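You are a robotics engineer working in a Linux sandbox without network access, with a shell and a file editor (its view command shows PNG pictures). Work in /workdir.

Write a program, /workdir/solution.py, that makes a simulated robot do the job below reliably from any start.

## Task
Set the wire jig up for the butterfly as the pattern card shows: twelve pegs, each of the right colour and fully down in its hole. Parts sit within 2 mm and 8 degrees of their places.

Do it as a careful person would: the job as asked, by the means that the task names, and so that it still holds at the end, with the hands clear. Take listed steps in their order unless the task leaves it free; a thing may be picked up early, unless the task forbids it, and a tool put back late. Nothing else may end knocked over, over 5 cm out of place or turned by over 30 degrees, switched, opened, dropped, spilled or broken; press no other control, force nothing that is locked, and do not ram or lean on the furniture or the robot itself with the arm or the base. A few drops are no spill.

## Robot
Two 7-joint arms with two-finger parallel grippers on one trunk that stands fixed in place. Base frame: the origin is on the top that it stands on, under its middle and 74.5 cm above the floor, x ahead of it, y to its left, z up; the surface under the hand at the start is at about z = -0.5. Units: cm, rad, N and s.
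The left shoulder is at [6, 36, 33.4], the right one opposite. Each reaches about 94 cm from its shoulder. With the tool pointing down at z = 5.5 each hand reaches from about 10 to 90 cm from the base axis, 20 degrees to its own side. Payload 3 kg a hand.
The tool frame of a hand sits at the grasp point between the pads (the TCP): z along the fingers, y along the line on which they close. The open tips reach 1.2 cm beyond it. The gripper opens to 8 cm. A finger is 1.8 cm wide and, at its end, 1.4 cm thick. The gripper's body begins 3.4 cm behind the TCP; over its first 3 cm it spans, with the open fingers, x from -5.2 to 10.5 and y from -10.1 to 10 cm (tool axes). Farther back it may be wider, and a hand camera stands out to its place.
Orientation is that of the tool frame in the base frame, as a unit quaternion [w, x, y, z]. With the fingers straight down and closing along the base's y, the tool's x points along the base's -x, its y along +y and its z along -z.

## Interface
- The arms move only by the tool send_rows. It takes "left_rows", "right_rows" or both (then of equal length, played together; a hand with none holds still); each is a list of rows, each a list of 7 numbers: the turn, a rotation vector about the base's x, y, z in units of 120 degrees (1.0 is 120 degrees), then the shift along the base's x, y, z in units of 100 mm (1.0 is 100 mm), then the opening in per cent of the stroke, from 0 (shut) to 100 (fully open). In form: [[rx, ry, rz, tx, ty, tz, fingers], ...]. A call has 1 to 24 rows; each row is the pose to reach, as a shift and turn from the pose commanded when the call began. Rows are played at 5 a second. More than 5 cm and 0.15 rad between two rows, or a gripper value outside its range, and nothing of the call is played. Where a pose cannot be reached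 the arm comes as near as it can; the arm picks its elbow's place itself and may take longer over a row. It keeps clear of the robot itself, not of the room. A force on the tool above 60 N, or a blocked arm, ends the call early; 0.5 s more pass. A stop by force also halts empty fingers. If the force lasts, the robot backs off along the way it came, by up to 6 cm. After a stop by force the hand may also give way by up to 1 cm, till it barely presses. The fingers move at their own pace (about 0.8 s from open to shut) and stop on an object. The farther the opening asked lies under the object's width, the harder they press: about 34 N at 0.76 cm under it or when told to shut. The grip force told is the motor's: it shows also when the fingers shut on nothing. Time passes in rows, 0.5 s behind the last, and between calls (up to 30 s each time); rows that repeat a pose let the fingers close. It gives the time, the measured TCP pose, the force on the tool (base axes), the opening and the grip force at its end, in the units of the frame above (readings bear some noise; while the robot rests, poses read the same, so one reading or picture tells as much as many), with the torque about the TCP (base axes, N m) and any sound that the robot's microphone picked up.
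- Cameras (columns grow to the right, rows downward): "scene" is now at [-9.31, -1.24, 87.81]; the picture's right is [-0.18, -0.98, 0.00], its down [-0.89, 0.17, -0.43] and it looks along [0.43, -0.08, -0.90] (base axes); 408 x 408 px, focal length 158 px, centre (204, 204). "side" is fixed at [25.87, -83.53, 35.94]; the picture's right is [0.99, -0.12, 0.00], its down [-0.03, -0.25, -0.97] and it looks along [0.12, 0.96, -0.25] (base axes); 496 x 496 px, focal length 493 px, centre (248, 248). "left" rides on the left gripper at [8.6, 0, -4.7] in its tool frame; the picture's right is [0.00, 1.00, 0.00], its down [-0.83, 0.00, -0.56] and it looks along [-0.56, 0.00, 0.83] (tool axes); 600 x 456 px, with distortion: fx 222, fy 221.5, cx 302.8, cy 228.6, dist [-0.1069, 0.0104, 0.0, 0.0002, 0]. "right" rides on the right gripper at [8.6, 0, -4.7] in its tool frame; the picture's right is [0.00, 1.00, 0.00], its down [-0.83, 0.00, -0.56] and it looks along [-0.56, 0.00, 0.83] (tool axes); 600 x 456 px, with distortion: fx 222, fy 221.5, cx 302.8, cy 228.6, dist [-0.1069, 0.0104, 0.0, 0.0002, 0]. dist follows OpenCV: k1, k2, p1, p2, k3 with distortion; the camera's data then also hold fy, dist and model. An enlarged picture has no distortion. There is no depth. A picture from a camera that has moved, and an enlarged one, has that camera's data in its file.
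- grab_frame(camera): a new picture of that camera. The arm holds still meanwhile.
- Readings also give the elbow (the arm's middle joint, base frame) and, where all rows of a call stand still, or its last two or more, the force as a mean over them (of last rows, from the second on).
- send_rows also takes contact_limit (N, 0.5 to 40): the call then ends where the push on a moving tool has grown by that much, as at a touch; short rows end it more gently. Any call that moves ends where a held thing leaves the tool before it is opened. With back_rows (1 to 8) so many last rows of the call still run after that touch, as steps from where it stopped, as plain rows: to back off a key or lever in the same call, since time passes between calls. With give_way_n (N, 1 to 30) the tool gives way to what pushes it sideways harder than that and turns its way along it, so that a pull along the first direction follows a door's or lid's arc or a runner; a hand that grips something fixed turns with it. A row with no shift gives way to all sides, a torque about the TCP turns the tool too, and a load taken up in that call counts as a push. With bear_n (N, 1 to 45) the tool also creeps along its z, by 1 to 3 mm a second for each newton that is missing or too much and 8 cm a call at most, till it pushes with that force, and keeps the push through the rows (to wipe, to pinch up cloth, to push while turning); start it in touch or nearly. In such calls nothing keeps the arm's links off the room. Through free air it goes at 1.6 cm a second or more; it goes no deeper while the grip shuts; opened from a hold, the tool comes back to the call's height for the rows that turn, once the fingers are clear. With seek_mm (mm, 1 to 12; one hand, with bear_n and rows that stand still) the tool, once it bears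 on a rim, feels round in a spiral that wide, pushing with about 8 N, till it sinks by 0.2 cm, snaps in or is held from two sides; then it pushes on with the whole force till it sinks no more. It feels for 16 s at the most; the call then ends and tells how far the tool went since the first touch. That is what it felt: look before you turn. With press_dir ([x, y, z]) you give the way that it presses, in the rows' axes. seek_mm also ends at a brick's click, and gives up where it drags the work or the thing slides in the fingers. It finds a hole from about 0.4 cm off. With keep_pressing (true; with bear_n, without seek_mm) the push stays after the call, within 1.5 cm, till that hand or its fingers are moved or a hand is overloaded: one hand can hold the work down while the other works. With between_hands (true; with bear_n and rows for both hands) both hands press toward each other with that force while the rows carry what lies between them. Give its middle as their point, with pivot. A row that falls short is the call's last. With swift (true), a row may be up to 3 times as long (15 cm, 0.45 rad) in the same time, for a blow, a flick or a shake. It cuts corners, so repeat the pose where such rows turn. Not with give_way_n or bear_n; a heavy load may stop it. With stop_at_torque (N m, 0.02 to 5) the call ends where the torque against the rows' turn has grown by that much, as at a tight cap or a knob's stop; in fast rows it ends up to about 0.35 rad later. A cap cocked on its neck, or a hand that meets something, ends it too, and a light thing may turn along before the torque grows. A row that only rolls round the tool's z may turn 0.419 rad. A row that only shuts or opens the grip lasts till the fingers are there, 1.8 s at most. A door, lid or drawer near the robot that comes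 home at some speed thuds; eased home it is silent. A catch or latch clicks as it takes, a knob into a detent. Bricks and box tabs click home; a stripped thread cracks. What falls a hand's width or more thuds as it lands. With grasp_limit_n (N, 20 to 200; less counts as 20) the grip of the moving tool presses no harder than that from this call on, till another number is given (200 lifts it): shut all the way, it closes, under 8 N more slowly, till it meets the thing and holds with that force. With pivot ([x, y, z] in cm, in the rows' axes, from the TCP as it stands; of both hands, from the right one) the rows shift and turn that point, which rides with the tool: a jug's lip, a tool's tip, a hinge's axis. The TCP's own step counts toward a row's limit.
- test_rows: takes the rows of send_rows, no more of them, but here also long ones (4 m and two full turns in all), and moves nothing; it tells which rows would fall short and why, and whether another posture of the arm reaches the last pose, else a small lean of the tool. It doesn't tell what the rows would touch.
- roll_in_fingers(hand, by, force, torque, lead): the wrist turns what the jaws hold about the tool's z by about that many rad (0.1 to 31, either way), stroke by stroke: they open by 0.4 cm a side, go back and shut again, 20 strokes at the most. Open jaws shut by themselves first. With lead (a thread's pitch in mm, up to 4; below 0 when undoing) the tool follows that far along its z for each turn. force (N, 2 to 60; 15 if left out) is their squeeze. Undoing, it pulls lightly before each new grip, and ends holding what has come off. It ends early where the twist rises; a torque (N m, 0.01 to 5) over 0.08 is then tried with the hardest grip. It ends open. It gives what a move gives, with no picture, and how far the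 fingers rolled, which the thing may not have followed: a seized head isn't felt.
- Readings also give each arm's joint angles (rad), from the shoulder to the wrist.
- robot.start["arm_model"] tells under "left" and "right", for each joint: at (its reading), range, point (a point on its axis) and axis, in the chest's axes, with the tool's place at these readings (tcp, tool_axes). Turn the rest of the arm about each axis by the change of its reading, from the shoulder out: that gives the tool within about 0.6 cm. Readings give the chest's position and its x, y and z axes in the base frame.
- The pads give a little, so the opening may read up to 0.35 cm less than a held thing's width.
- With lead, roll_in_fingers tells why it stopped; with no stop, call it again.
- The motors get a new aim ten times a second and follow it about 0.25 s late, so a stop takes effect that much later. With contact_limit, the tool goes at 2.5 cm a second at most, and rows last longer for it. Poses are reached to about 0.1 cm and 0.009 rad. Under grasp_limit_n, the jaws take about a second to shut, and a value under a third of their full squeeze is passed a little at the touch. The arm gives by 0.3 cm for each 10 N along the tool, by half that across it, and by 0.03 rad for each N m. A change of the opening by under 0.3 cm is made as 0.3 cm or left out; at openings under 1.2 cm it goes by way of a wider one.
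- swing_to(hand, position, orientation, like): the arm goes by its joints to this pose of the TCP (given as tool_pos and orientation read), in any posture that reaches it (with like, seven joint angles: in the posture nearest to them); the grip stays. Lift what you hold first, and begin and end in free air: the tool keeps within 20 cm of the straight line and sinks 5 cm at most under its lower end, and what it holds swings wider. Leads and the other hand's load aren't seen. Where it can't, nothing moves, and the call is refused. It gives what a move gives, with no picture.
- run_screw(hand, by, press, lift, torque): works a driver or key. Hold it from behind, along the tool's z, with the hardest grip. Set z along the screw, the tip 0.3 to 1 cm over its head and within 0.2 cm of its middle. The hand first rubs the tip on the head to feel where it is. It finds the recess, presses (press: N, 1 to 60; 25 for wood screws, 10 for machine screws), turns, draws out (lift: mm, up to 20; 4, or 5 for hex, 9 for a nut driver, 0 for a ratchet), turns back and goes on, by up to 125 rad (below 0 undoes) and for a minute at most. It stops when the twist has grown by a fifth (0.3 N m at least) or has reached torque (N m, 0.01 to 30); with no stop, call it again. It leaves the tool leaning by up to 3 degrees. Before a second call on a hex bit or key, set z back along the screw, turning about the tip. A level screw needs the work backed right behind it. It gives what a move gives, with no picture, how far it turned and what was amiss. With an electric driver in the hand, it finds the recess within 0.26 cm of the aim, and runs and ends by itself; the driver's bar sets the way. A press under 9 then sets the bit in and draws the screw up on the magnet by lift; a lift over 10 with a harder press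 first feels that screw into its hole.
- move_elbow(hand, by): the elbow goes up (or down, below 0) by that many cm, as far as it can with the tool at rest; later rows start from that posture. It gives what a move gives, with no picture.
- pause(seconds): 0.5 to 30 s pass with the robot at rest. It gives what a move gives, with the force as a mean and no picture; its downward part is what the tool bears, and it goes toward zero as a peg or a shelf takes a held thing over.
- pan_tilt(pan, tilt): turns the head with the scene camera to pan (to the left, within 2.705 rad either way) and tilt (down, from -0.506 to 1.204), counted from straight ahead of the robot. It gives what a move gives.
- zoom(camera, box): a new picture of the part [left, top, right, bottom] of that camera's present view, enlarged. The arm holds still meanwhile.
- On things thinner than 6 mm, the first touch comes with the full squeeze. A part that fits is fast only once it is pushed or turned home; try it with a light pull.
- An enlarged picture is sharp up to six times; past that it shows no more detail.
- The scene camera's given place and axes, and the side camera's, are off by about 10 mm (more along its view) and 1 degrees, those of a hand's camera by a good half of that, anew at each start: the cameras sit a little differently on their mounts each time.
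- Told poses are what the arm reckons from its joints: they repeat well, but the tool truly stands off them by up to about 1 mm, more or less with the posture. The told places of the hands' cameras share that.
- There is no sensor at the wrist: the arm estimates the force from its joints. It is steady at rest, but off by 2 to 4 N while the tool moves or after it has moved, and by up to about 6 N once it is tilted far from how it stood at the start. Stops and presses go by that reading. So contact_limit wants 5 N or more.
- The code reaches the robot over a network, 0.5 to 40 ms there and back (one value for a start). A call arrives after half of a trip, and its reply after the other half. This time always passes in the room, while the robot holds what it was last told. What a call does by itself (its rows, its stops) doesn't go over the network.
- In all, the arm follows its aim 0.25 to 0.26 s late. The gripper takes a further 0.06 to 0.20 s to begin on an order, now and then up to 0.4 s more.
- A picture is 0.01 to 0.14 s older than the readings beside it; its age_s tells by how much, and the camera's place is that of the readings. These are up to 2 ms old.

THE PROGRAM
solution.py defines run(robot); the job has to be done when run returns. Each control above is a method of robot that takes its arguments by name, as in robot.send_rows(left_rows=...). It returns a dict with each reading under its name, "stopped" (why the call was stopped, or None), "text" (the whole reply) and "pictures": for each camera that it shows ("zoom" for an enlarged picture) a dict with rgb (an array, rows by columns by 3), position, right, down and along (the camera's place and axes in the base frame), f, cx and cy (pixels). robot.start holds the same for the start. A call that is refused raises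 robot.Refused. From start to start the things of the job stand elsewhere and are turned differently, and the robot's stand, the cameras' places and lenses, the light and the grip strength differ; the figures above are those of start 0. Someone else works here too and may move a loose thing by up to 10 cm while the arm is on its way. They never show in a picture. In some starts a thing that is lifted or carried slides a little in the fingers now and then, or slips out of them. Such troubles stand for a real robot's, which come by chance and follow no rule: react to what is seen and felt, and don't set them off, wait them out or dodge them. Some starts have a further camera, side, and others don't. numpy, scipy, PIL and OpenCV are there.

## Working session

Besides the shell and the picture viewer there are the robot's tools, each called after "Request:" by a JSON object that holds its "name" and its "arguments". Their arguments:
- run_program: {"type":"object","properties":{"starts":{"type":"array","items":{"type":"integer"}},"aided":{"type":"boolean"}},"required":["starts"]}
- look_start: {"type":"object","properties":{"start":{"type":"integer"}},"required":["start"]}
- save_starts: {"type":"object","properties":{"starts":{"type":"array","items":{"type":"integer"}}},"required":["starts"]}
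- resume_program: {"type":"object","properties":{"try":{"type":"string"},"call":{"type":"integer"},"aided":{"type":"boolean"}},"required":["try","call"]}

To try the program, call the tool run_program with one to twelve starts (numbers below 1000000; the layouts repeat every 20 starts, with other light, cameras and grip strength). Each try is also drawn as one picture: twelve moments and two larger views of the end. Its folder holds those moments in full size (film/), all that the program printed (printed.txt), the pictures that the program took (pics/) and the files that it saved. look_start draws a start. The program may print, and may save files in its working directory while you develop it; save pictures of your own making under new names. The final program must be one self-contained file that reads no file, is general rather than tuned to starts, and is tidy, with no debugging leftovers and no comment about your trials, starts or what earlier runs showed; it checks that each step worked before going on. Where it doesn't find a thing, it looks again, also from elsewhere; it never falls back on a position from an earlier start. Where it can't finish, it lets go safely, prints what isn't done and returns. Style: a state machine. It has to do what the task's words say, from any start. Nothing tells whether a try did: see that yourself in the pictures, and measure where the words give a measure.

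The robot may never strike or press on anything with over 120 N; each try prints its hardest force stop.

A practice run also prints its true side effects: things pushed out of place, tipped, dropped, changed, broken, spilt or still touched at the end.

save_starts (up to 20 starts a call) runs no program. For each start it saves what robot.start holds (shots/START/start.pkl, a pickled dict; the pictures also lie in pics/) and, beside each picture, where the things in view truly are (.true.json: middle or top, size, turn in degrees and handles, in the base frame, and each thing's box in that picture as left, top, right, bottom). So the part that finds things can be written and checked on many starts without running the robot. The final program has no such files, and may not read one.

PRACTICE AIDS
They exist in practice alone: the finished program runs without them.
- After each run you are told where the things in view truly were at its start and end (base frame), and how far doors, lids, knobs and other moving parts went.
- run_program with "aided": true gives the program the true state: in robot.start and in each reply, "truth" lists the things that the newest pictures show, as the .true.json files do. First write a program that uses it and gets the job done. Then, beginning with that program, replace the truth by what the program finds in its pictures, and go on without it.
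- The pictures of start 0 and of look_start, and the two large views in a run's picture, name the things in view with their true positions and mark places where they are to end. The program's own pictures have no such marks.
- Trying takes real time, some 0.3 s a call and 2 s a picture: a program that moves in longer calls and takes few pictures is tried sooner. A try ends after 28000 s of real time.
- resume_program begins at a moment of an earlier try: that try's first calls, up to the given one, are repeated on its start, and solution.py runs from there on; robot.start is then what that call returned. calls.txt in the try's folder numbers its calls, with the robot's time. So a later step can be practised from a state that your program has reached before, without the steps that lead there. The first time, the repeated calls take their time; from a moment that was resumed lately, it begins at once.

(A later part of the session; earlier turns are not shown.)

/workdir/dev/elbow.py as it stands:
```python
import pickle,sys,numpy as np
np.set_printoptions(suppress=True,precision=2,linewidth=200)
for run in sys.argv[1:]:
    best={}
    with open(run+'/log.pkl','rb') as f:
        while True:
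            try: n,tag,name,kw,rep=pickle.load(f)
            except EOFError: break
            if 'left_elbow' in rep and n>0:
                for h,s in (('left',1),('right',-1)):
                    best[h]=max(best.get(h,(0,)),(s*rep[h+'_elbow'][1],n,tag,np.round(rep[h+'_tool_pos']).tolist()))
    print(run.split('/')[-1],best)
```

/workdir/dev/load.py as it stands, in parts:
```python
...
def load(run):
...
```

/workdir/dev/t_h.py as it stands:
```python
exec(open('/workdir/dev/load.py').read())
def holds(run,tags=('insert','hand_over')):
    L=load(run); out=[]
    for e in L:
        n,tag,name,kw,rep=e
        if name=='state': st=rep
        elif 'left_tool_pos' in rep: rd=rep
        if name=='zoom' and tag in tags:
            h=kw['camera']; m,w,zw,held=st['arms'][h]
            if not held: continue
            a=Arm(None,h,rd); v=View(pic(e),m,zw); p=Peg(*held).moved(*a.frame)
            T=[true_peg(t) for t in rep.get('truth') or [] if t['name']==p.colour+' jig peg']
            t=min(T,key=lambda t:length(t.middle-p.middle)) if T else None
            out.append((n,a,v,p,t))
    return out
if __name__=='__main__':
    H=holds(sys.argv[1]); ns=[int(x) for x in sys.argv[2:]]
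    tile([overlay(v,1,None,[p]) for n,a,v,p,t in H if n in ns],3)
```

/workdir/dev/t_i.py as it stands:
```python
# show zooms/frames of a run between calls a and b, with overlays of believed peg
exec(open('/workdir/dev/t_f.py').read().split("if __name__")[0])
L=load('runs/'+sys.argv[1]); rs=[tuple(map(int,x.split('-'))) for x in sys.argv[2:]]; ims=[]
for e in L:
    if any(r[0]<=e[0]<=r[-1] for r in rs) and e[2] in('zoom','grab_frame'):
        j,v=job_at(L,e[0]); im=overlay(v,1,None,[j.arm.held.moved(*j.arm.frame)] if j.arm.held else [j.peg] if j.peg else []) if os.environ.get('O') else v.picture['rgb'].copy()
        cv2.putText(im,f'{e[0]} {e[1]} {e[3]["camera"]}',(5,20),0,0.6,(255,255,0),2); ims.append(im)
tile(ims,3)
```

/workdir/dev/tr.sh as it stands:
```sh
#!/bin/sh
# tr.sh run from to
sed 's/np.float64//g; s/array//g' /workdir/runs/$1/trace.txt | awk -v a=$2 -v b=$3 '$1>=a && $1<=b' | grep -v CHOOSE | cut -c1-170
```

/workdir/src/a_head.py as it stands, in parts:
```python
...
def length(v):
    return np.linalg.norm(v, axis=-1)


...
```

View /workdir/v/a.png

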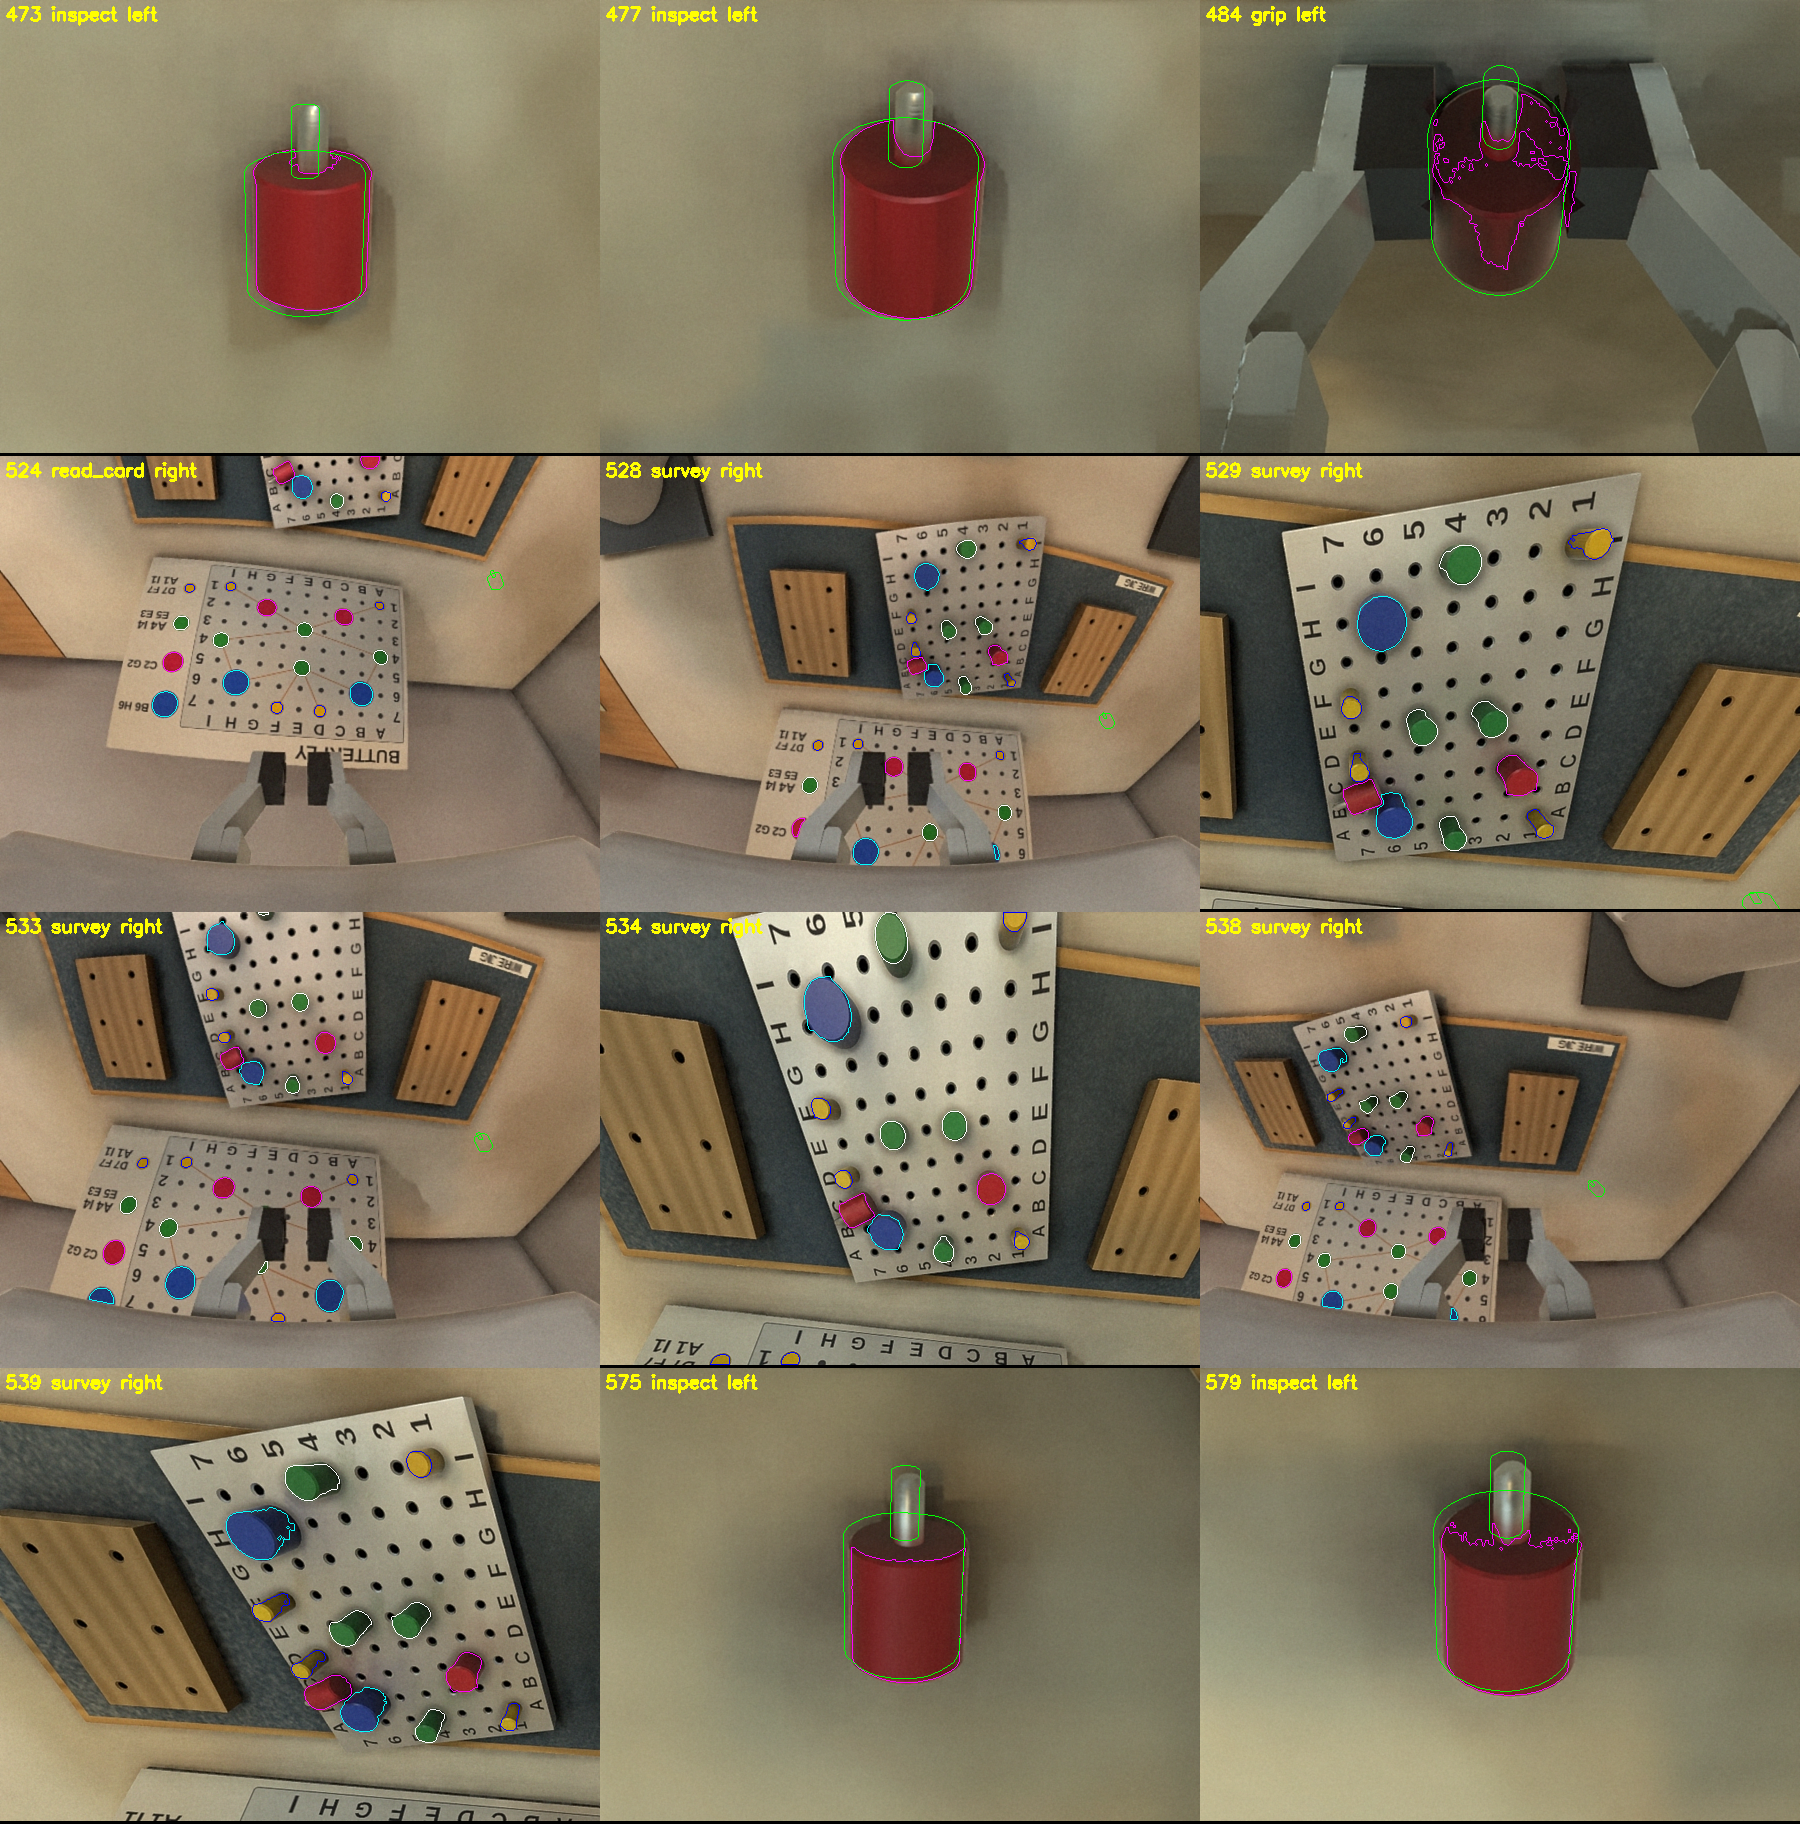

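```bash
cd /workdir && cat > dev/txt.py <<'E'
import pickle,sys
a,b=int(sys.argv[2]),int(sys.argv[3])
with open('/workdir/runs/'+sys.argv[1]+'/log.pkl','rb') as f:
    while True:
        try: n,tag,name,kw,rep=pickle.load(f)
        except EOFError: break
        if a<=n<=b and name=='test_rows': print(n,tag,[len(v) for v in kw.values()],rep['text'][-330:].split('\n')[-1])
        elif a<=n<=b and name in('send_rows','swing_to'):
            h='right' if 'right_rows' in kw or kw.get('hand')=='right' else 'left'
            print(n,tag,name,h,rep[h+'_tool_pos'],rep[h+'_joint angles'],rep[h+'_width'],rep['stopped'] or '')
E
dev/tr.sh 011_start9 250 275; python3 dev/txt.py 011_start9 252 273; echo; dev/tr.sh 011_start5 150 179; python3 dev/txt.py 011_start5 155 179
```

```text
251    grasp [28.29  6.45  2.3 ] 84 2.5 3.5 0.49
260    peg blue [28.28  6.33  1.53] err [-0.02  0.23 -0.07] tilt 98/90 [0.1  0.99 0.13] [0.9  0.63]
260 GRIP right t 189.5
261    grasp [28.33  6.87  2.  ] -96 2.5 3.5 0
265    feel False [-0.   -0.02 -0.01] [-1.7  0.9  3.2]
268    hold [0.28 0.6  0.26] [-1.09 -0.    0.3 ] [28.27  6.33  1.79] err [-0.03  0.23  0.29] tilt 98/90
269 HAND_OVER right t 201.1
252 inspect [5] every row is in reach
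253 inspect send_rows right [28.31, 6.47, 17.35] [0.503, 0.072, 0.579, 2.459, -0.068, 0.625, -0.333] 3.48 
254 inspect swing_to right [28.31, 6.45, 17.4] [1.031, 0.058, 0.056, 2.461, -0.005, 0.625, -0.377] 3.48 
257 inspect [3] every row is in reach
258 inspect send_rows right [28.31, 6.47, 7.3] [1.079, 0.316, 0.007, 2.457, 0.003, 0.368, -0.394] 3.48 
261 grip [15] every row is in reach
262 grip [13] every row is in reach
263 grip send_rows right [28.37, 6.82, 6.38] [0.496, 0.414, 0.518, 2.419, -0.513, 0.407, -2.78] 3.48 
264 grip send_rows right [28.31, 6.86, 6.28] [0.449, 0.431, 0.56, 2.412, -0.586, 0.419, -3.108] 3.48 
265 grip send_rows right [28.33, 6.85, 1.99] [0.532, 0.546, 0.45, 2.367, -0.7, 0.351, -3.018] 3.48 
266 grip send_rows right [28.33, 6.87, 2.01] [0.531, 0.548, 0.454, 2.361, -0.693, 0.365, -3.021] 2.35 
269 grip send_rows right [28.37, 6.81, 6.67] [0.428, 0.424, 0.583, 2.41, -0.579, 0.438, -3.103] 2.35 
270 hand_over [14] right hand would fall short: row 13, 14 (row 13: joint 2, 7 at its end (1 is at the shoulder); short by 0.6 cm and 2.199 rad; another posture of the arm reaches the last pose)
271 hand_over [15] right hand would fall short: row 14, 15 (row 14: joint 2, 7 at its end (1 is at the shoulder); short by 0.6 cm and 2.059 rad; another posture of the arm reaches the last pose)
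272 hand_over [18] right hand would fall short: row 15, 16, 17, 18 (row 15: joint 7 at its end (1 is at the shoulder); short by 0.1 cm and 2.164 rad; another posture of the arm reaches the last pose)
273 hand_over [16] right hand would fall short: row 15, 16 (row 15: joint 2, 7 at its end (1 is at the shoulder); short by 0.6 cm and 2.059 rad; another posture of the arm reaches the last pose)

170    grasp [20.62 28.34  4.06] 110 1.6 2.6 0.19
173    feel False [-0.05  0.07 -0.06] [-0.7  0.2  1.1]
178    hold [0.73 0.75 0.01] [ 0.06 -0.    0.63] [20.6  28.35  2.85] err [ 0.   -0.05 -0.05] tilt 0/0
179 !! GRIP: the right hand did not get to its place
179 RECOVER right t 89.9
155 grip [23] right hand would fall short: row 1, 2, 3, 4, 5, 6, 7, 8, 9, 10, 11, 12, 13, 14, 15, 16, 17, 18, 19, 20, 21, 22, 23 (row 1: the arm would meet the robot's body; short by 0.5 cm and 0.122 rad; no clear posture reaches the last pose from here; it does with the tool turned by [0.262, 0.454, 0.0] rad about the base axes)
156 grip [15] right hand would fall short: row 1, 2, 3, 4, 5, 6, 7, 8, 9, 10, 11, 12, 13, 14, 15 (row 1: the arm would meet the robot's body; short by 0.8 cm and 0.122 rad; no clear posture reaches the last pose from here; it does with the tool turned by [-0.262, 0.454, 0.0] rad about the base axes)
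157 grip [21] right hand would fall short: row 1, 2, 3, 4, 5, 6, 7, 8, 9, 10, 11, 12, 13, 14, 15, 16, 17, 18, 19, 20, 21 (row 1: the arm would meet the robot's body; short by 0.6 cm and 0.122 rad; no clear posture reaches the last pose from here; it does with the tool turned by [0.087, 0.524, 0.0] rad about the base axes)
158 grip [18] right hand would fall short: row 1, 2, 3, 4, 5, 6, 7, 8, 9, 10, 11, 12, 13, 14, 15, 16, 17, 18 (row 1: the arm would meet the robot's body; short by 0.7 cm and 0.122 rad; no clear posture reaches the last pose from here; it does with the tool turned by [0.157, 0.209, 0.0] rad about the base axes)
159 grip [13] right hand would fall short: row 12, 13 (row 12: the arm would meet the robot's body; short by 0.3 cm and 0.0 rad; no clear posture reaches the last pose from here; it does with the tool turned by [0.367, 0.367, 0.0] rad about the base axes)
160 grip [7] right hand would fall short: row 1, 2, 3, 4, 5, 6, 7 (row 1: the arm would meet the robot's body; short by 3.0 cm and 0.105 rad; no clear posture reaches the last pose from here; it does with the tool turned by [0.367, 0.367, 0.0] rad about the base axes)
161 grip [14] right hand would fall short: row 1, 2, 3, 4, 5, 6, 7, 8, 9, 10, 11, 12, 13, 14 (row 1: the arm would meet the robot's body; short by 0.9 cm and 0.122 rad; no clear posture reaches the last pose from here; it does with the tool turned by [0.052, 0.524, 0.0] rad about the base axes)
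162 grip [22] right hand would fall short: row 1, 2, 3, 4, 5, 6, 7, 8, 9, 10, 11, 12, 13, 14, 15, 16, 17, 18, 19, 20, 21, 22 (row 1: the arm would meet the robot's body; short by 0.5 cm and 0.122 rad; no clear posture reaches the last pose from here; it does with the tool turned by [0.175, 0.489, 0.0] rad about the base axes)
163 grip [17] right hand would fall short: row 1, 2, 3, 4, 5, 6, 7, 8, 9, 10, 11, 12, 13, 14, 15, 16, 17 (row 1: the arm would meet the robot's body; short by 0.7 cm and 0.122 rad; no clear posture reaches the last pose from here; it does with the tool turned by [-0.087, 0.244, 0.0] rad about the base axes)
164 grip [13] right hand would fall short: row 12, 13 (row 12: the arm would meet the other arm; short by 3.4 cm and 0.0 rad; no clear posture reaches the last pose from here)
165 grip [7] right hand would fall short: row 1, 2, 3, 4, 5, 6, 7 (row 1: the arm would meet the robot's body; short by 2.5 cm and 0.052 rad; no clear posture reaches the last pose from here; it does with the tool turned by [-0.087, 0.524, 0.0] rad about the base axes)
166 grip [13] right hand would fall short: row 1, 2, 3, 4, 5, 6, 7, 8, 9, 10, 11, 12, 13 (row 1: the arm would meet the robot's body; short by 1.0 cm and 0.105 rad; no clear posture reaches the last pose from here)
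167 grip [23] right hand would fall short: row 1, 2, 3, 4, 5, 6, 7, 8, 9, 10, 11, 12, 13, 14, 15, 16, 17, 18, 19, 20, 21, 22, 23 (row 1: the arm would meet the robot's body; short by 0.5 cm and 0.122 rad; no clear posture reaches the last pose from here; it does with the tool turned by [0.262, 0.454, 0.0] rad about the base axes)
168 grip [15] right hand would fall short: row 1, 2, 3, 4, 5, 6, 7, 8, 9, 10, 11, 12, 13, 14, 15 (row 1: the arm would meet the robot's body; short by 0.9 cm and 0.122 rad; no clear posture reaches the last pose from here; it does with the tool turned by [-0.262, 0.454, 0.0] rad about the base axes)
169 grip [23] right hand would fall short: row 20, 21, 22, 23 (row 20: the arm would meet the other arm; short by 0.6 cm and 0.0 rad; no clear posture reaches the last pose from here)
170 grip [7] every row is in reach
171 grip [1] every row is in reach
172 grip send_rows right [20.59, 28.39, 7.41] [0.864, 0.784, 0.538, 1.742, -0.546, 0.764, -0.241] 2.59 
173 grip send_rows right [20.57, 28.41, 4.0] [0.894, 0.852, 0.501, 1.712, -0.574, 0.733, -0.227] 2.59 
176 grip send_rows right [20.58, 28.41, 4.03] [0.894, 0.85, 0.501, 1.714, -0.574, 0.733, -0.227] 1.46 
179 grip send_rows right [20.59, 28.39, 4.83] [0.888, 0.834, 0.508, 1.721, -0.567, 0.742, -0.23] 1.46 
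```

View /workdir/runs/011_start5/film.png

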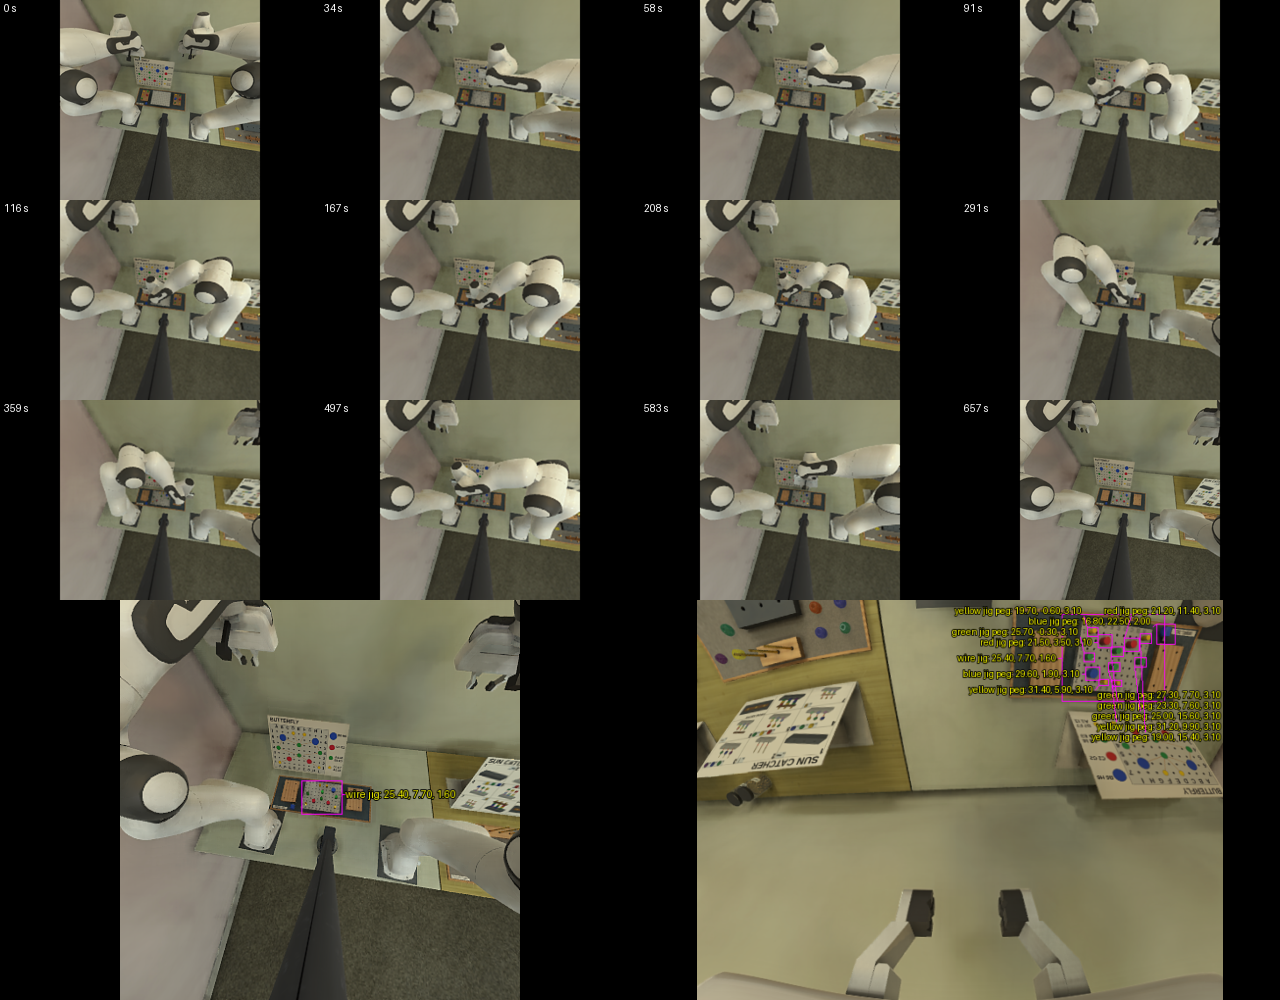

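```bash
cd /workdir && dev/tr.sh 011_start5 90 980 | grep "grasp\|!!\|peg blue" | cut -c1-120; python3 dev/txt.py 011_start5 122 140 | cut -c1-100,170-260;  python3 dev/txt.py 011_start5 179 183 | cut -c1-200
```

```text
127    grasp [20.62 28.37  4.15] 110 1.6 2.6 0.19
170    grasp [20.62 28.34  4.06] 110 1.6 2.6 0.19
179 !! GRIP: the right hand did not get to its place
217    grasp [25.45 28.63  4.09] 0 1.2 2.2 0.0
226    grasp [25.49 28.58  3.95] 0 1.2 2.2 0.0
249    grasp [25.65 23.82  4.02] 0 2.0 3.0 0.0
258    grasp [25.64 23.78  4.02] 0 2.0 3.0 0.0
280    grasp [30.27 28.83  4.06] 0 1.2 2.2 0.0
289    grasp [30.28 28.79  3.95] 0 1.2 2.2 0.0
311    grasp [30.5  24.02  4.03] 0 1.6 2.6 0.0
320    grasp [30.41 23.97  4.02] 0 1.6 2.6 0.0
357    grasp [16.78 22.55  2.34] 93 3.3000000000000003 3.8000000000000003 0.75
366    peg blue [16.76 22.52  1.98] err [-0.04  0.02 -0.02] tilt 90/90 [1.   0.06 0.  ] [0.98 0.87]
380 !! GRIP: there is no room to take the blue peg
403 !! INSPECT: there is no room to take the yellow peg
430    grasp [22.23 -8.7   3.96] 0 1.6 2.6 0.0
440    grasp [22.29 -8.64  4.12] 0 1.6 2.6 0.0
463    grasp [ 22.45 -13.53   4.02] 0 1.2 2.2 0.0
473    grasp [ 22.58 -13.4    4.  ] 0 1.2 2.2 0.0
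495    grasp [27.02 -8.45  4.04] 0 2.5 3.5 0.0
503    peg blue [27.15 -8.4   2.83] err [ 0.05  0.   -0.07] tilt 0/0 [ 0.  0. -1.] [0.98 1.  ]
504    grasp [27.15 -8.4   4.03] 0 2.5 3.5 0.0
527    grasp [ 27.26 -13.35   3.96] 0 2.0 3.0 0.0
536    grasp [ 27.34 -13.2    4.04] 0 2.0 3.0 0.0
558    grasp [31.88 -8.29  4.  ] 0 1.2 2.2 0.0
567    grasp [31.96 -8.21  4.05] 0 1.2 2.2 0.0
590    grasp [ 32.08 -13.13   3.96] 0 1.6 2.6 0.0
599    grasp [ 32.16 -13.     4.03] 0 1.6 2.6 0.0
639    grasp [16.77 22.52  2.41] 93 3.3000000000000003 4.300000000000001 0.65
648    peg blue [16.77 22.49  2.  ] err [-0.03 -0.01 -0.  ] tilt 90/90 [1.   0.05 0.  ] [1.   0.83]
662 !! GRIP: there is no room to take the blue peg
711 !! INSPECT: there is no room to take the blue peg
760 !! INSPECT: there is no room to take the blue peg
943    grasp [16.27 21.33  3.94] 87 2.5 3.5 0.45
952    peg blue [16.75 22.52  1.96] err [-0.05  0.02 -0.04] tilt 90/90 [1.   0.06 0.  ] [0.98 0.92]
952 !! GRIP: there is no room to take the blue peg
977 !! Not done: blue peg in B6
122 inspect [17] right hand would fall short: row 17 (row 17: the arm would meet the robot's body; som here; it does with the tool turned by [-0.087, 0.524, 0.0] rad about the base axes)
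123 inspect [10] right hand would fall short: row 9, 10 (row 9: the arm would meet the other arm; shm here; it does with the tool turned by [-0.052, 0.524, 0.0] rad about the base axes)
124 inspect [8] right hand would fall short: row 6, 7, 8 (row 6: the arm would meet the other arm; som here; it does with the tool turned by [-0.07, 0.244, 0.0] rad about the base axes)
125 inspect [8] right hand would fall short: row 8 (row 8: the arm would meet the robot's body; shorhere; it does with the tool turned by [-0.262, 0.454, 0.0] rad about the base axes)
126 inspect [19] right hand would fall short: row 13, 14, 15, 16, 17, 18, 19 (row 13: the arm would eaches the last pose from here; it does with the tool turned by [0.175, 0.489, 0.0] rad abo
127 inspect [18] every row is in reach
128 inspect [15] every row is in reach
129 inspect send_rows right [20.6, 28.31, 19.14] [0.897, 0.55, 0.515, 1.751, -0.33, 0.932, -0.37] 2.
132 inspect [3] every row is in reach
133 inspect send_rows right [20.62, 28.42, 9.13] [0.85, 0.754, 0.557, 1.749, -0.532, 0.791, -0.26] 2
136 grip [19] right hand would fall short: row 1, 2, 3, 4, 5, 6, 7, 8, 9, 10, 11, 12, 13, 14, 15, 166 cm and 0.122 rad; no clear posture reaches the last pose from here; it does with the tool
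137 grip [21] right hand would fall short: row 1, 2, 3, 4, 5, 6, 7, 8, 9, 10, 11, 12, 13, 14, 15, 16rt by 0.5 cm and 0.122 rad; no clear posture reaches the last pose from here; it does with 
138 grip [18] right hand would fall short: row 1, 2, 3, 4, 5, 6, 7, 8, 9, 10, 11, 12, 13, 14, 15, 16 and 0.122 rad; no clear posture reaches the last pose from here; it does with the tool tur
139 grip [22] right hand would fall short: row 1, 2, 3, 4, 5, 6, 7, 8, 9, 10, 11, 12, 13, 14, 15, 16 short by 0.5 cm and 0.122 rad; no clear posture reaches the last pose from here; it does w
140 grip [17] right hand would fall short: row 1, 2, 3, 4, 5, 6, 7, 8, 9, 10, 11, 12, 13, 14, 15, 16 0.122 rad; no clear posture reaches the last pose from here; it does with the tool turned 
179 grip send_rows right [20.59, 28.39, 4.83] [0.888, 0.834, 0.508, 1.721, -0.567, 0.742, -0.23] 1.46 
180 recover send_rows right [20.58, 28.34, 9.03] [0.859, 0.754, 0.55, 1.744, -0.525, 0.799, -0.253] 1.46 
181 find_jig [15] every row is in reach
182 find_jig send_rows right [30.03, 0.05, 31.99] [0.518, -0.367, 0.44, 2.456, 0.18, 1.025, 0.836] 1.46 
183 find_jig swing_to right [30.02, 0.06, 32.0] [0.96, -0.333, 0.023, 2.459, 0.009, 1.011, 0.974] 1.46 
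```

```bash
cd /workdir && dev/tr.sh 011_start8 480 1330 | grep "grasp\|!!\|peg y\|seat\|jig \[\|LAY\|feel True\|HAND" | cut -c1-130 | head -90; python3 dev/elbow.py runs/011*
```

```text
481    jig [26.87 -1.31  2.04] -103.08
484    feel True [ 0.09 -0.01  1.68] [ 1.3 -1.5  2.4]
487    seat D6 [31.37 -0.29  4.48] -10
491    jig [26.87 -1.34  2.04] -103.1
494    feel True [-0.02 -0.01  1.67] [ 0.7 -1.4  2.5]
497    seat D6 [31.37 -0.33  4.48] -10
501    jig [26.87 -1.33  2.03] -103.1
504    feel True [-0.09  0.06  1.67] [-0.1 -1.6  3.6]
507    seat D6 [31.37 -0.32  4.47] -10
512    jig [26.86 -1.32  2.02] -103.11
515    feel True [0.01 0.04 1.16] [ 0.9 -2.1  2.5]
520 !! VERIFY: the peg does not stand in hole D6
525    jig [26.86 -1.36  2.04] -103.0
544    jig [26.87 -1.35  2.04] -103.04
545    grasp [22.92  7.86  3.98] 0 1.2 2.2 0.13
553    peg yellow [22.96  7.84  2.47] err [ 0.06 -0.06 -0.13] tilt 0/0 [ 0.  0. -1.] [0.9 1. ]
554    grasp [22.96  7.84  3.67] 0 1.2 2.2 0.0
564    seat A1 [22.8   7.8   3.77] 0
568    jig [26.87 -1.36  2.05] -103.07
571    feel True [0.12 0.02 0.54] [-0.2 -0.9  3.5]
576    grasp [31.15 -0.59  3.59] 0 1.2 2.2 0.22
584    peg yellow [30.39 -0.52  2.56] err [-0.01 -0.12 -0.14] tilt 90/90 [-0.99  0.14  0.  ] [0.88 0.97]
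585    grasp [31.73 -0.71  3.31] -8 1.2 1.7 0.59
592 HAND_OVER right t 507.4
592 LAY_DOWN right t 507.4
596    feel True [0.07 0.04 0.2 ] [ 1.2 -2.   1.3]
599    grasp [12.74 14.7   0.71] 45 1.2 2.2 0
608    peg yellow [13.08 15.01  0.13] err [ 0.08 -0.09  0.03] tilt 98/90 [-0.69 -0.71  0.14] [0.63 0.93]
609    grasp [12.7  14.62  0.96] 45 1.2 2.2 0
616 HAND_OVER right t 530.9
639    seat I1 [19.34 -7.81  4.42] -10
644    jig [26.87 -1.3   2.14] -102.97
647    feel True [ 0.01 -0.05  1.64] [-0.7 -0.2 -0.1]
650    seat I1 [19.36 -7.75  4.36] 0
654    jig [26.84 -1.25  2.15] -103.29
657    feel True [-0.07 -0.03  1.68] [-1.8 -0.7  0.3]
660    seat D7 [33.26 -0.69  4.37] 0
664    jig [26.85 -1.24  2.14] -103.4
666    feel True [ 0.07 -0.09  1.78] [-0.7 -0.9  0.5]
666 !! INSERT: something is in the way above hole D7
672    jig [26.81 -1.23  2.17] -103.37
691    jig [26.79 -1.23  2.09] -103.42
692    seat I1 [19.23 -7.62  4.31] 0
696    jig [26.82 -1.21  2.14] -103.4
699    feel True [ 0.03 -0.03  1.66] [-0.5 -1.1  1. ]
701 LAY_DOWN left t 631.1
708    grasp [32.04 -4.54  4.17] 0 1.2 2.2 0.13
717    peg yellow [32.22 -4.54  2.54] err [ 0.02 -0.04 -0.06] tilt 0/0 [ 0.  0. -1.] [0.9  0.97]
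718    grasp [32.22 -4.54  4.19] 0 1.2 2.2 0.13
728    seat F7 [32.21 -4.55  4.22] 0
732    jig [26.8  -1.21  2.12] -103.79
735    feel True [ 0.04 -0.01  0.57] [0.4 0.4 2.3]
743    grasp [33.02 -0.75  4.35] 0 1.2 2.2 0.22
751    peg yellow [33.14 -0.69  2.5 ] err [ 0.04 -0.09 -0.1 ] tilt 0/0 [ 0.  0. -1.] [0.9  0.98]
752    grasp [33.14 -0.69  3.7 ] 0 1.2 2.2 0.0
762    seat D7 [33.1  -0.7   3.82] 0
766    jig [26.75 -1.21  2.  ] -103.97
769    feel True [0.08 0.07 0.6 ] [ 0.8 -0.8  2.6]
777    grasp [ 37.94 -28.07   2.37] 0 1.2 2.2 0.0
785 !! INSPECT: the yellow peg is not where it was seen
789    jig [26.76 -1.2   2.14] -103.75
809    jig [26.73 -1.2   2.13] -103.81
810    grasp [31.93 -4.48  3.78] 0 1.2 2.2 0.0
818    peg yellow [32.21 -4.53  2.58] err [ 0.11 -0.03 -0.02] tilt 0/0 [ 0.  0. -1.] [0.92 1.  ]
819    grasp [32.21 -4.53  3.78] 0 1.2 2.2 0.0
829    seat F7 [32.11 -4.58  3.8 ] 0
833    jig [26.78 -1.18  2.13] -103.8
836    feel True [0.04 0.02 0.56] [-0.1 -0.5  0.1]
844    grasp [22.9   8.06  3.84] 0 1.2 2.2 0.0
853    peg yellow [22.98  7.98  2.47] err [ 0.08 -0.12 -0.13] tilt 0/0 [ 0.  0. -1.] [0.88 1.  ]
854    grasp [22.98  7.98  4.12] 0 1.2 2.2 0.13
864    seat A1 [22.84  8.02  4.27] 0
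868    jig [26.76 -1.24  2.06] -103.96
871    feel True [0.05 0.07 0.53] [ 0.  -0.8  3.9]
876    grasp [32.86 -0.64  3.76] 0 1.2 2.2 0.0
885    peg yellow [33.1  -0.68  2.52] err [ 0.   -0.08 -0.08] tilt 0/0 [ 0.  0. -1.] [0.92 1.  ]
886    grasp [33.1  -0.68  3.72] 0 1.2 2.2 0.0
896    seat D7 [33.07 -0.74  3.74] 0
900    jig [26.77 -1.21  2.02] -103.89
903    feel True [-0.    0.02  0.63] [ 1.5 -1.1  2.3]
912    grasp [ 34.84 -28.46   0.61] 339 1.2 2.2 0.49
920    peg yellow [ 34.71 -28.27   0.03] err [ 0.01 -0.07 -0.07] tilt 85/90 [ 1.    0.03 -0.09] [0.83 0.98]
921    grasp [ 35.26 -28.26   0.73] -178 1.2 2.2 0
928 HAND_OVER left t 818.5
951    seat D6 [31.07 -0.22  4.44] -10
956    jig [26.76 -1.2   2.02] -103.9
959    feel True [-0.03  0.07  0.85] [ 1.4 -0.4  1.9]
964 !! VERIFY: the peg does not stand in hole D6
969    jig [26.79 -1.85  2.02] -105.69
988    jig [26.82 -1.83  2.05] -105.72
011_start14 {'left': (41.5, 504, 'hand_over', [40.0, 14.0, 33.0]), 'right': (44.72, 517, 'find_jig', [30.0, -0.0, 32.0])}
011_start16 {'left': (42.79, 270, 'hand_over', [36.0, 6.0, 26.0]), 'right': (42.4, 285, 'hand_over', [40.0, -14.0, 33.0])}
011_start3 {'left': (42.59, 272, 'hand_over', [36.0, 6.0, 26.0]), 'right': (39.1, 287, 'hand_over', [40.0, -14.0, 33.0])}
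011_start5 {'left': (38.9, 811, 'search', [40.0, 14.0, 33.0]), 'right': (39.9, 762, 'find_jig', [30.0, -0.0, 32.0])}
011_start8 {'left': (43.18, 669, 'find_jig', [30.0, 0.0, 32.0]), 'right': (43.8, 618, 'hand_over', [27.0, -11.0, 19.0])}
011_start9 {'left': (38.81, 5, 'find_jig', [40.0, 14.0, 33.0]), 'right': (39.4, 79, 'survey', [36.0, -13.0, 22.0])}
```

```bash
cd /workdir && grep -l "^369    hold" runs/011*/trace.txt; dev/tr.sh 011_start16 350 378; cat > dev/t_h2.py <<'E'
exec(open('/workdir/dev/t_h.py').read().split("if __name__")[0])
H=[]
for r in sorted(glob.glob('runs/01[01]_*')):
    for n,a,v,p,t in holds(r):
        if t is not None and length(t.middle-p.middle)<2 and abs(t.axis@p.axis)>0.97: H.append((r,n,v.picture,a.frame,v.white,v.axes,v.place,(p.colour,p.middle,p.axis),(t.colour,t.middle,t.axis)))
for h in H: h[2]['rgb']=cv2.imencode('.png',h[2]['rgb'])[1]
pickle.dump(H,open('/tmp/H.pkl','wb')); print(len(H))
E
python3 dev/t_h2.py; O=1 python3 dev/t_i.py 011_start16 361-369
```

```text
runs/011_start14/trace.txt
runs/011_start8/trace.txt
350 INSERT left t 297.0
351    seat F7 [35.4  -5.42  3.73] 0
355    jig [29.66 -2.7   1.94] -96.94
356    hold [ 0.5   0.57 -0.03] [0.04 0.   0.65] [35.44 -5.43  6.83] err [ 0.04 -0.03  0.03] tilt 0/0
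357    feel False [-0.01 -0.01 -0.06] [0.  1.5 1.9]
358    feel True [ 0.05 -0.05  0.66] [-0.5  0.3  3. ]
359 VERIFY left t 306.6
362    set True ('F7', ([0.04, 0.02, 0.  ]), [(1.0)])
362 INSPECT left t 308.6
363    grasp [ 24.16 -18.34   3.39] 0 1.6 2.6 0.0
371    peg green [ 24.04 -18.24   2.24] err [ 0.04 -0.04 -0.06] tilt 0/0 [ 0.  0. -1.] [0.95 1.  ]
371 GRIP left t 315.3
372    grasp [ 24.04 -18.24   3.44] 0 1.6 2.6 0.0
375    feel False [ 0.   -0.02 -0.  ] [-1.   2.1 -0.4]
153
```

View /workdir/v/a.png

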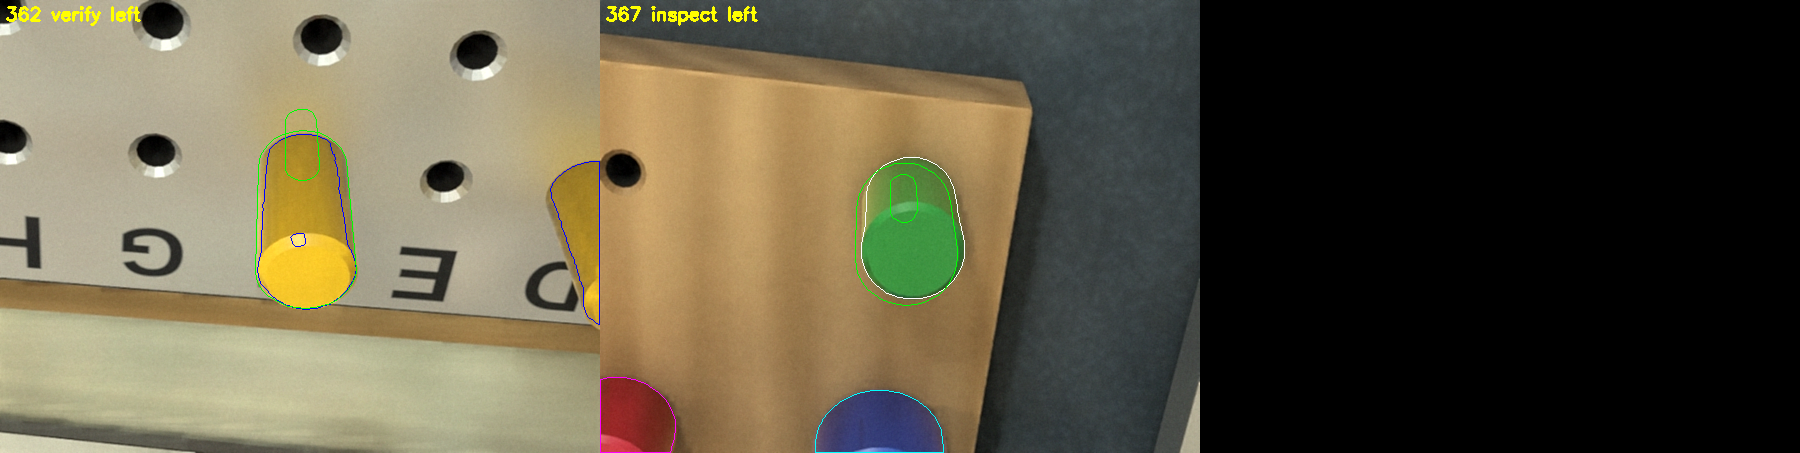

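```bash
cd /workdir && dev/tr.sh 011_start8 344 376;  O=1 python3 dev/t_i.py 011_start8 358-369
```

```text
344    set True ('G2', ([0.04, 0.  , 0.  ]), [(1.0)])
344 INSPECT left t 261.7
345    grasp [ 24.39 -17.15   3.66] 0 2.5 3.5 0.0
353    peg blue [ 24.4  -17.14   2.47] err [ 0.   -0.04  0.07] tilt 0/0 [ 0.  0. -1.] [1.   0.98]
353 GRIP left t 266.6
354    grasp [ 24.4  -17.14   3.67] 0 2.5 3.5 0.0
357    feel False [ 0.03 -0.03  0.01] [-0.5 -0.9  0.3]
362    hold [0.75 0.75 0.03] [0.02 0.   0.65] [ 24.4  -17.16   2.5 ] err [ 0.   -0.06  0.1 ] tilt 0/0
363 INSERT left t 273.9
364    seat H6 [29.56 -7.94  3.92] 0
368    jig [26.99 -1.23  2.16] -102.85
369    hold [ 0.28  0.8  -0.45] [0.01 0.   1.11] [29.5  -7.95  6.22] err [ 0.   -0.05  0.12] tilt 0/0
370    feel False [0.01 0.05 0.02] [-0.7 -0.4  1. ]
371    feel True [ 0.02 -0.01  0.63] [-1.1 -0.1  1.4]
372 VERIFY left t 282.1
375    set True ('H6', ([ 0.06, -0.01,  0.  ]), [(0.97)])
375 INSPECT left t 284.1
376    grasp [ 27.99 -22.92   3.69] 0 1.6 2.6 0.0
```

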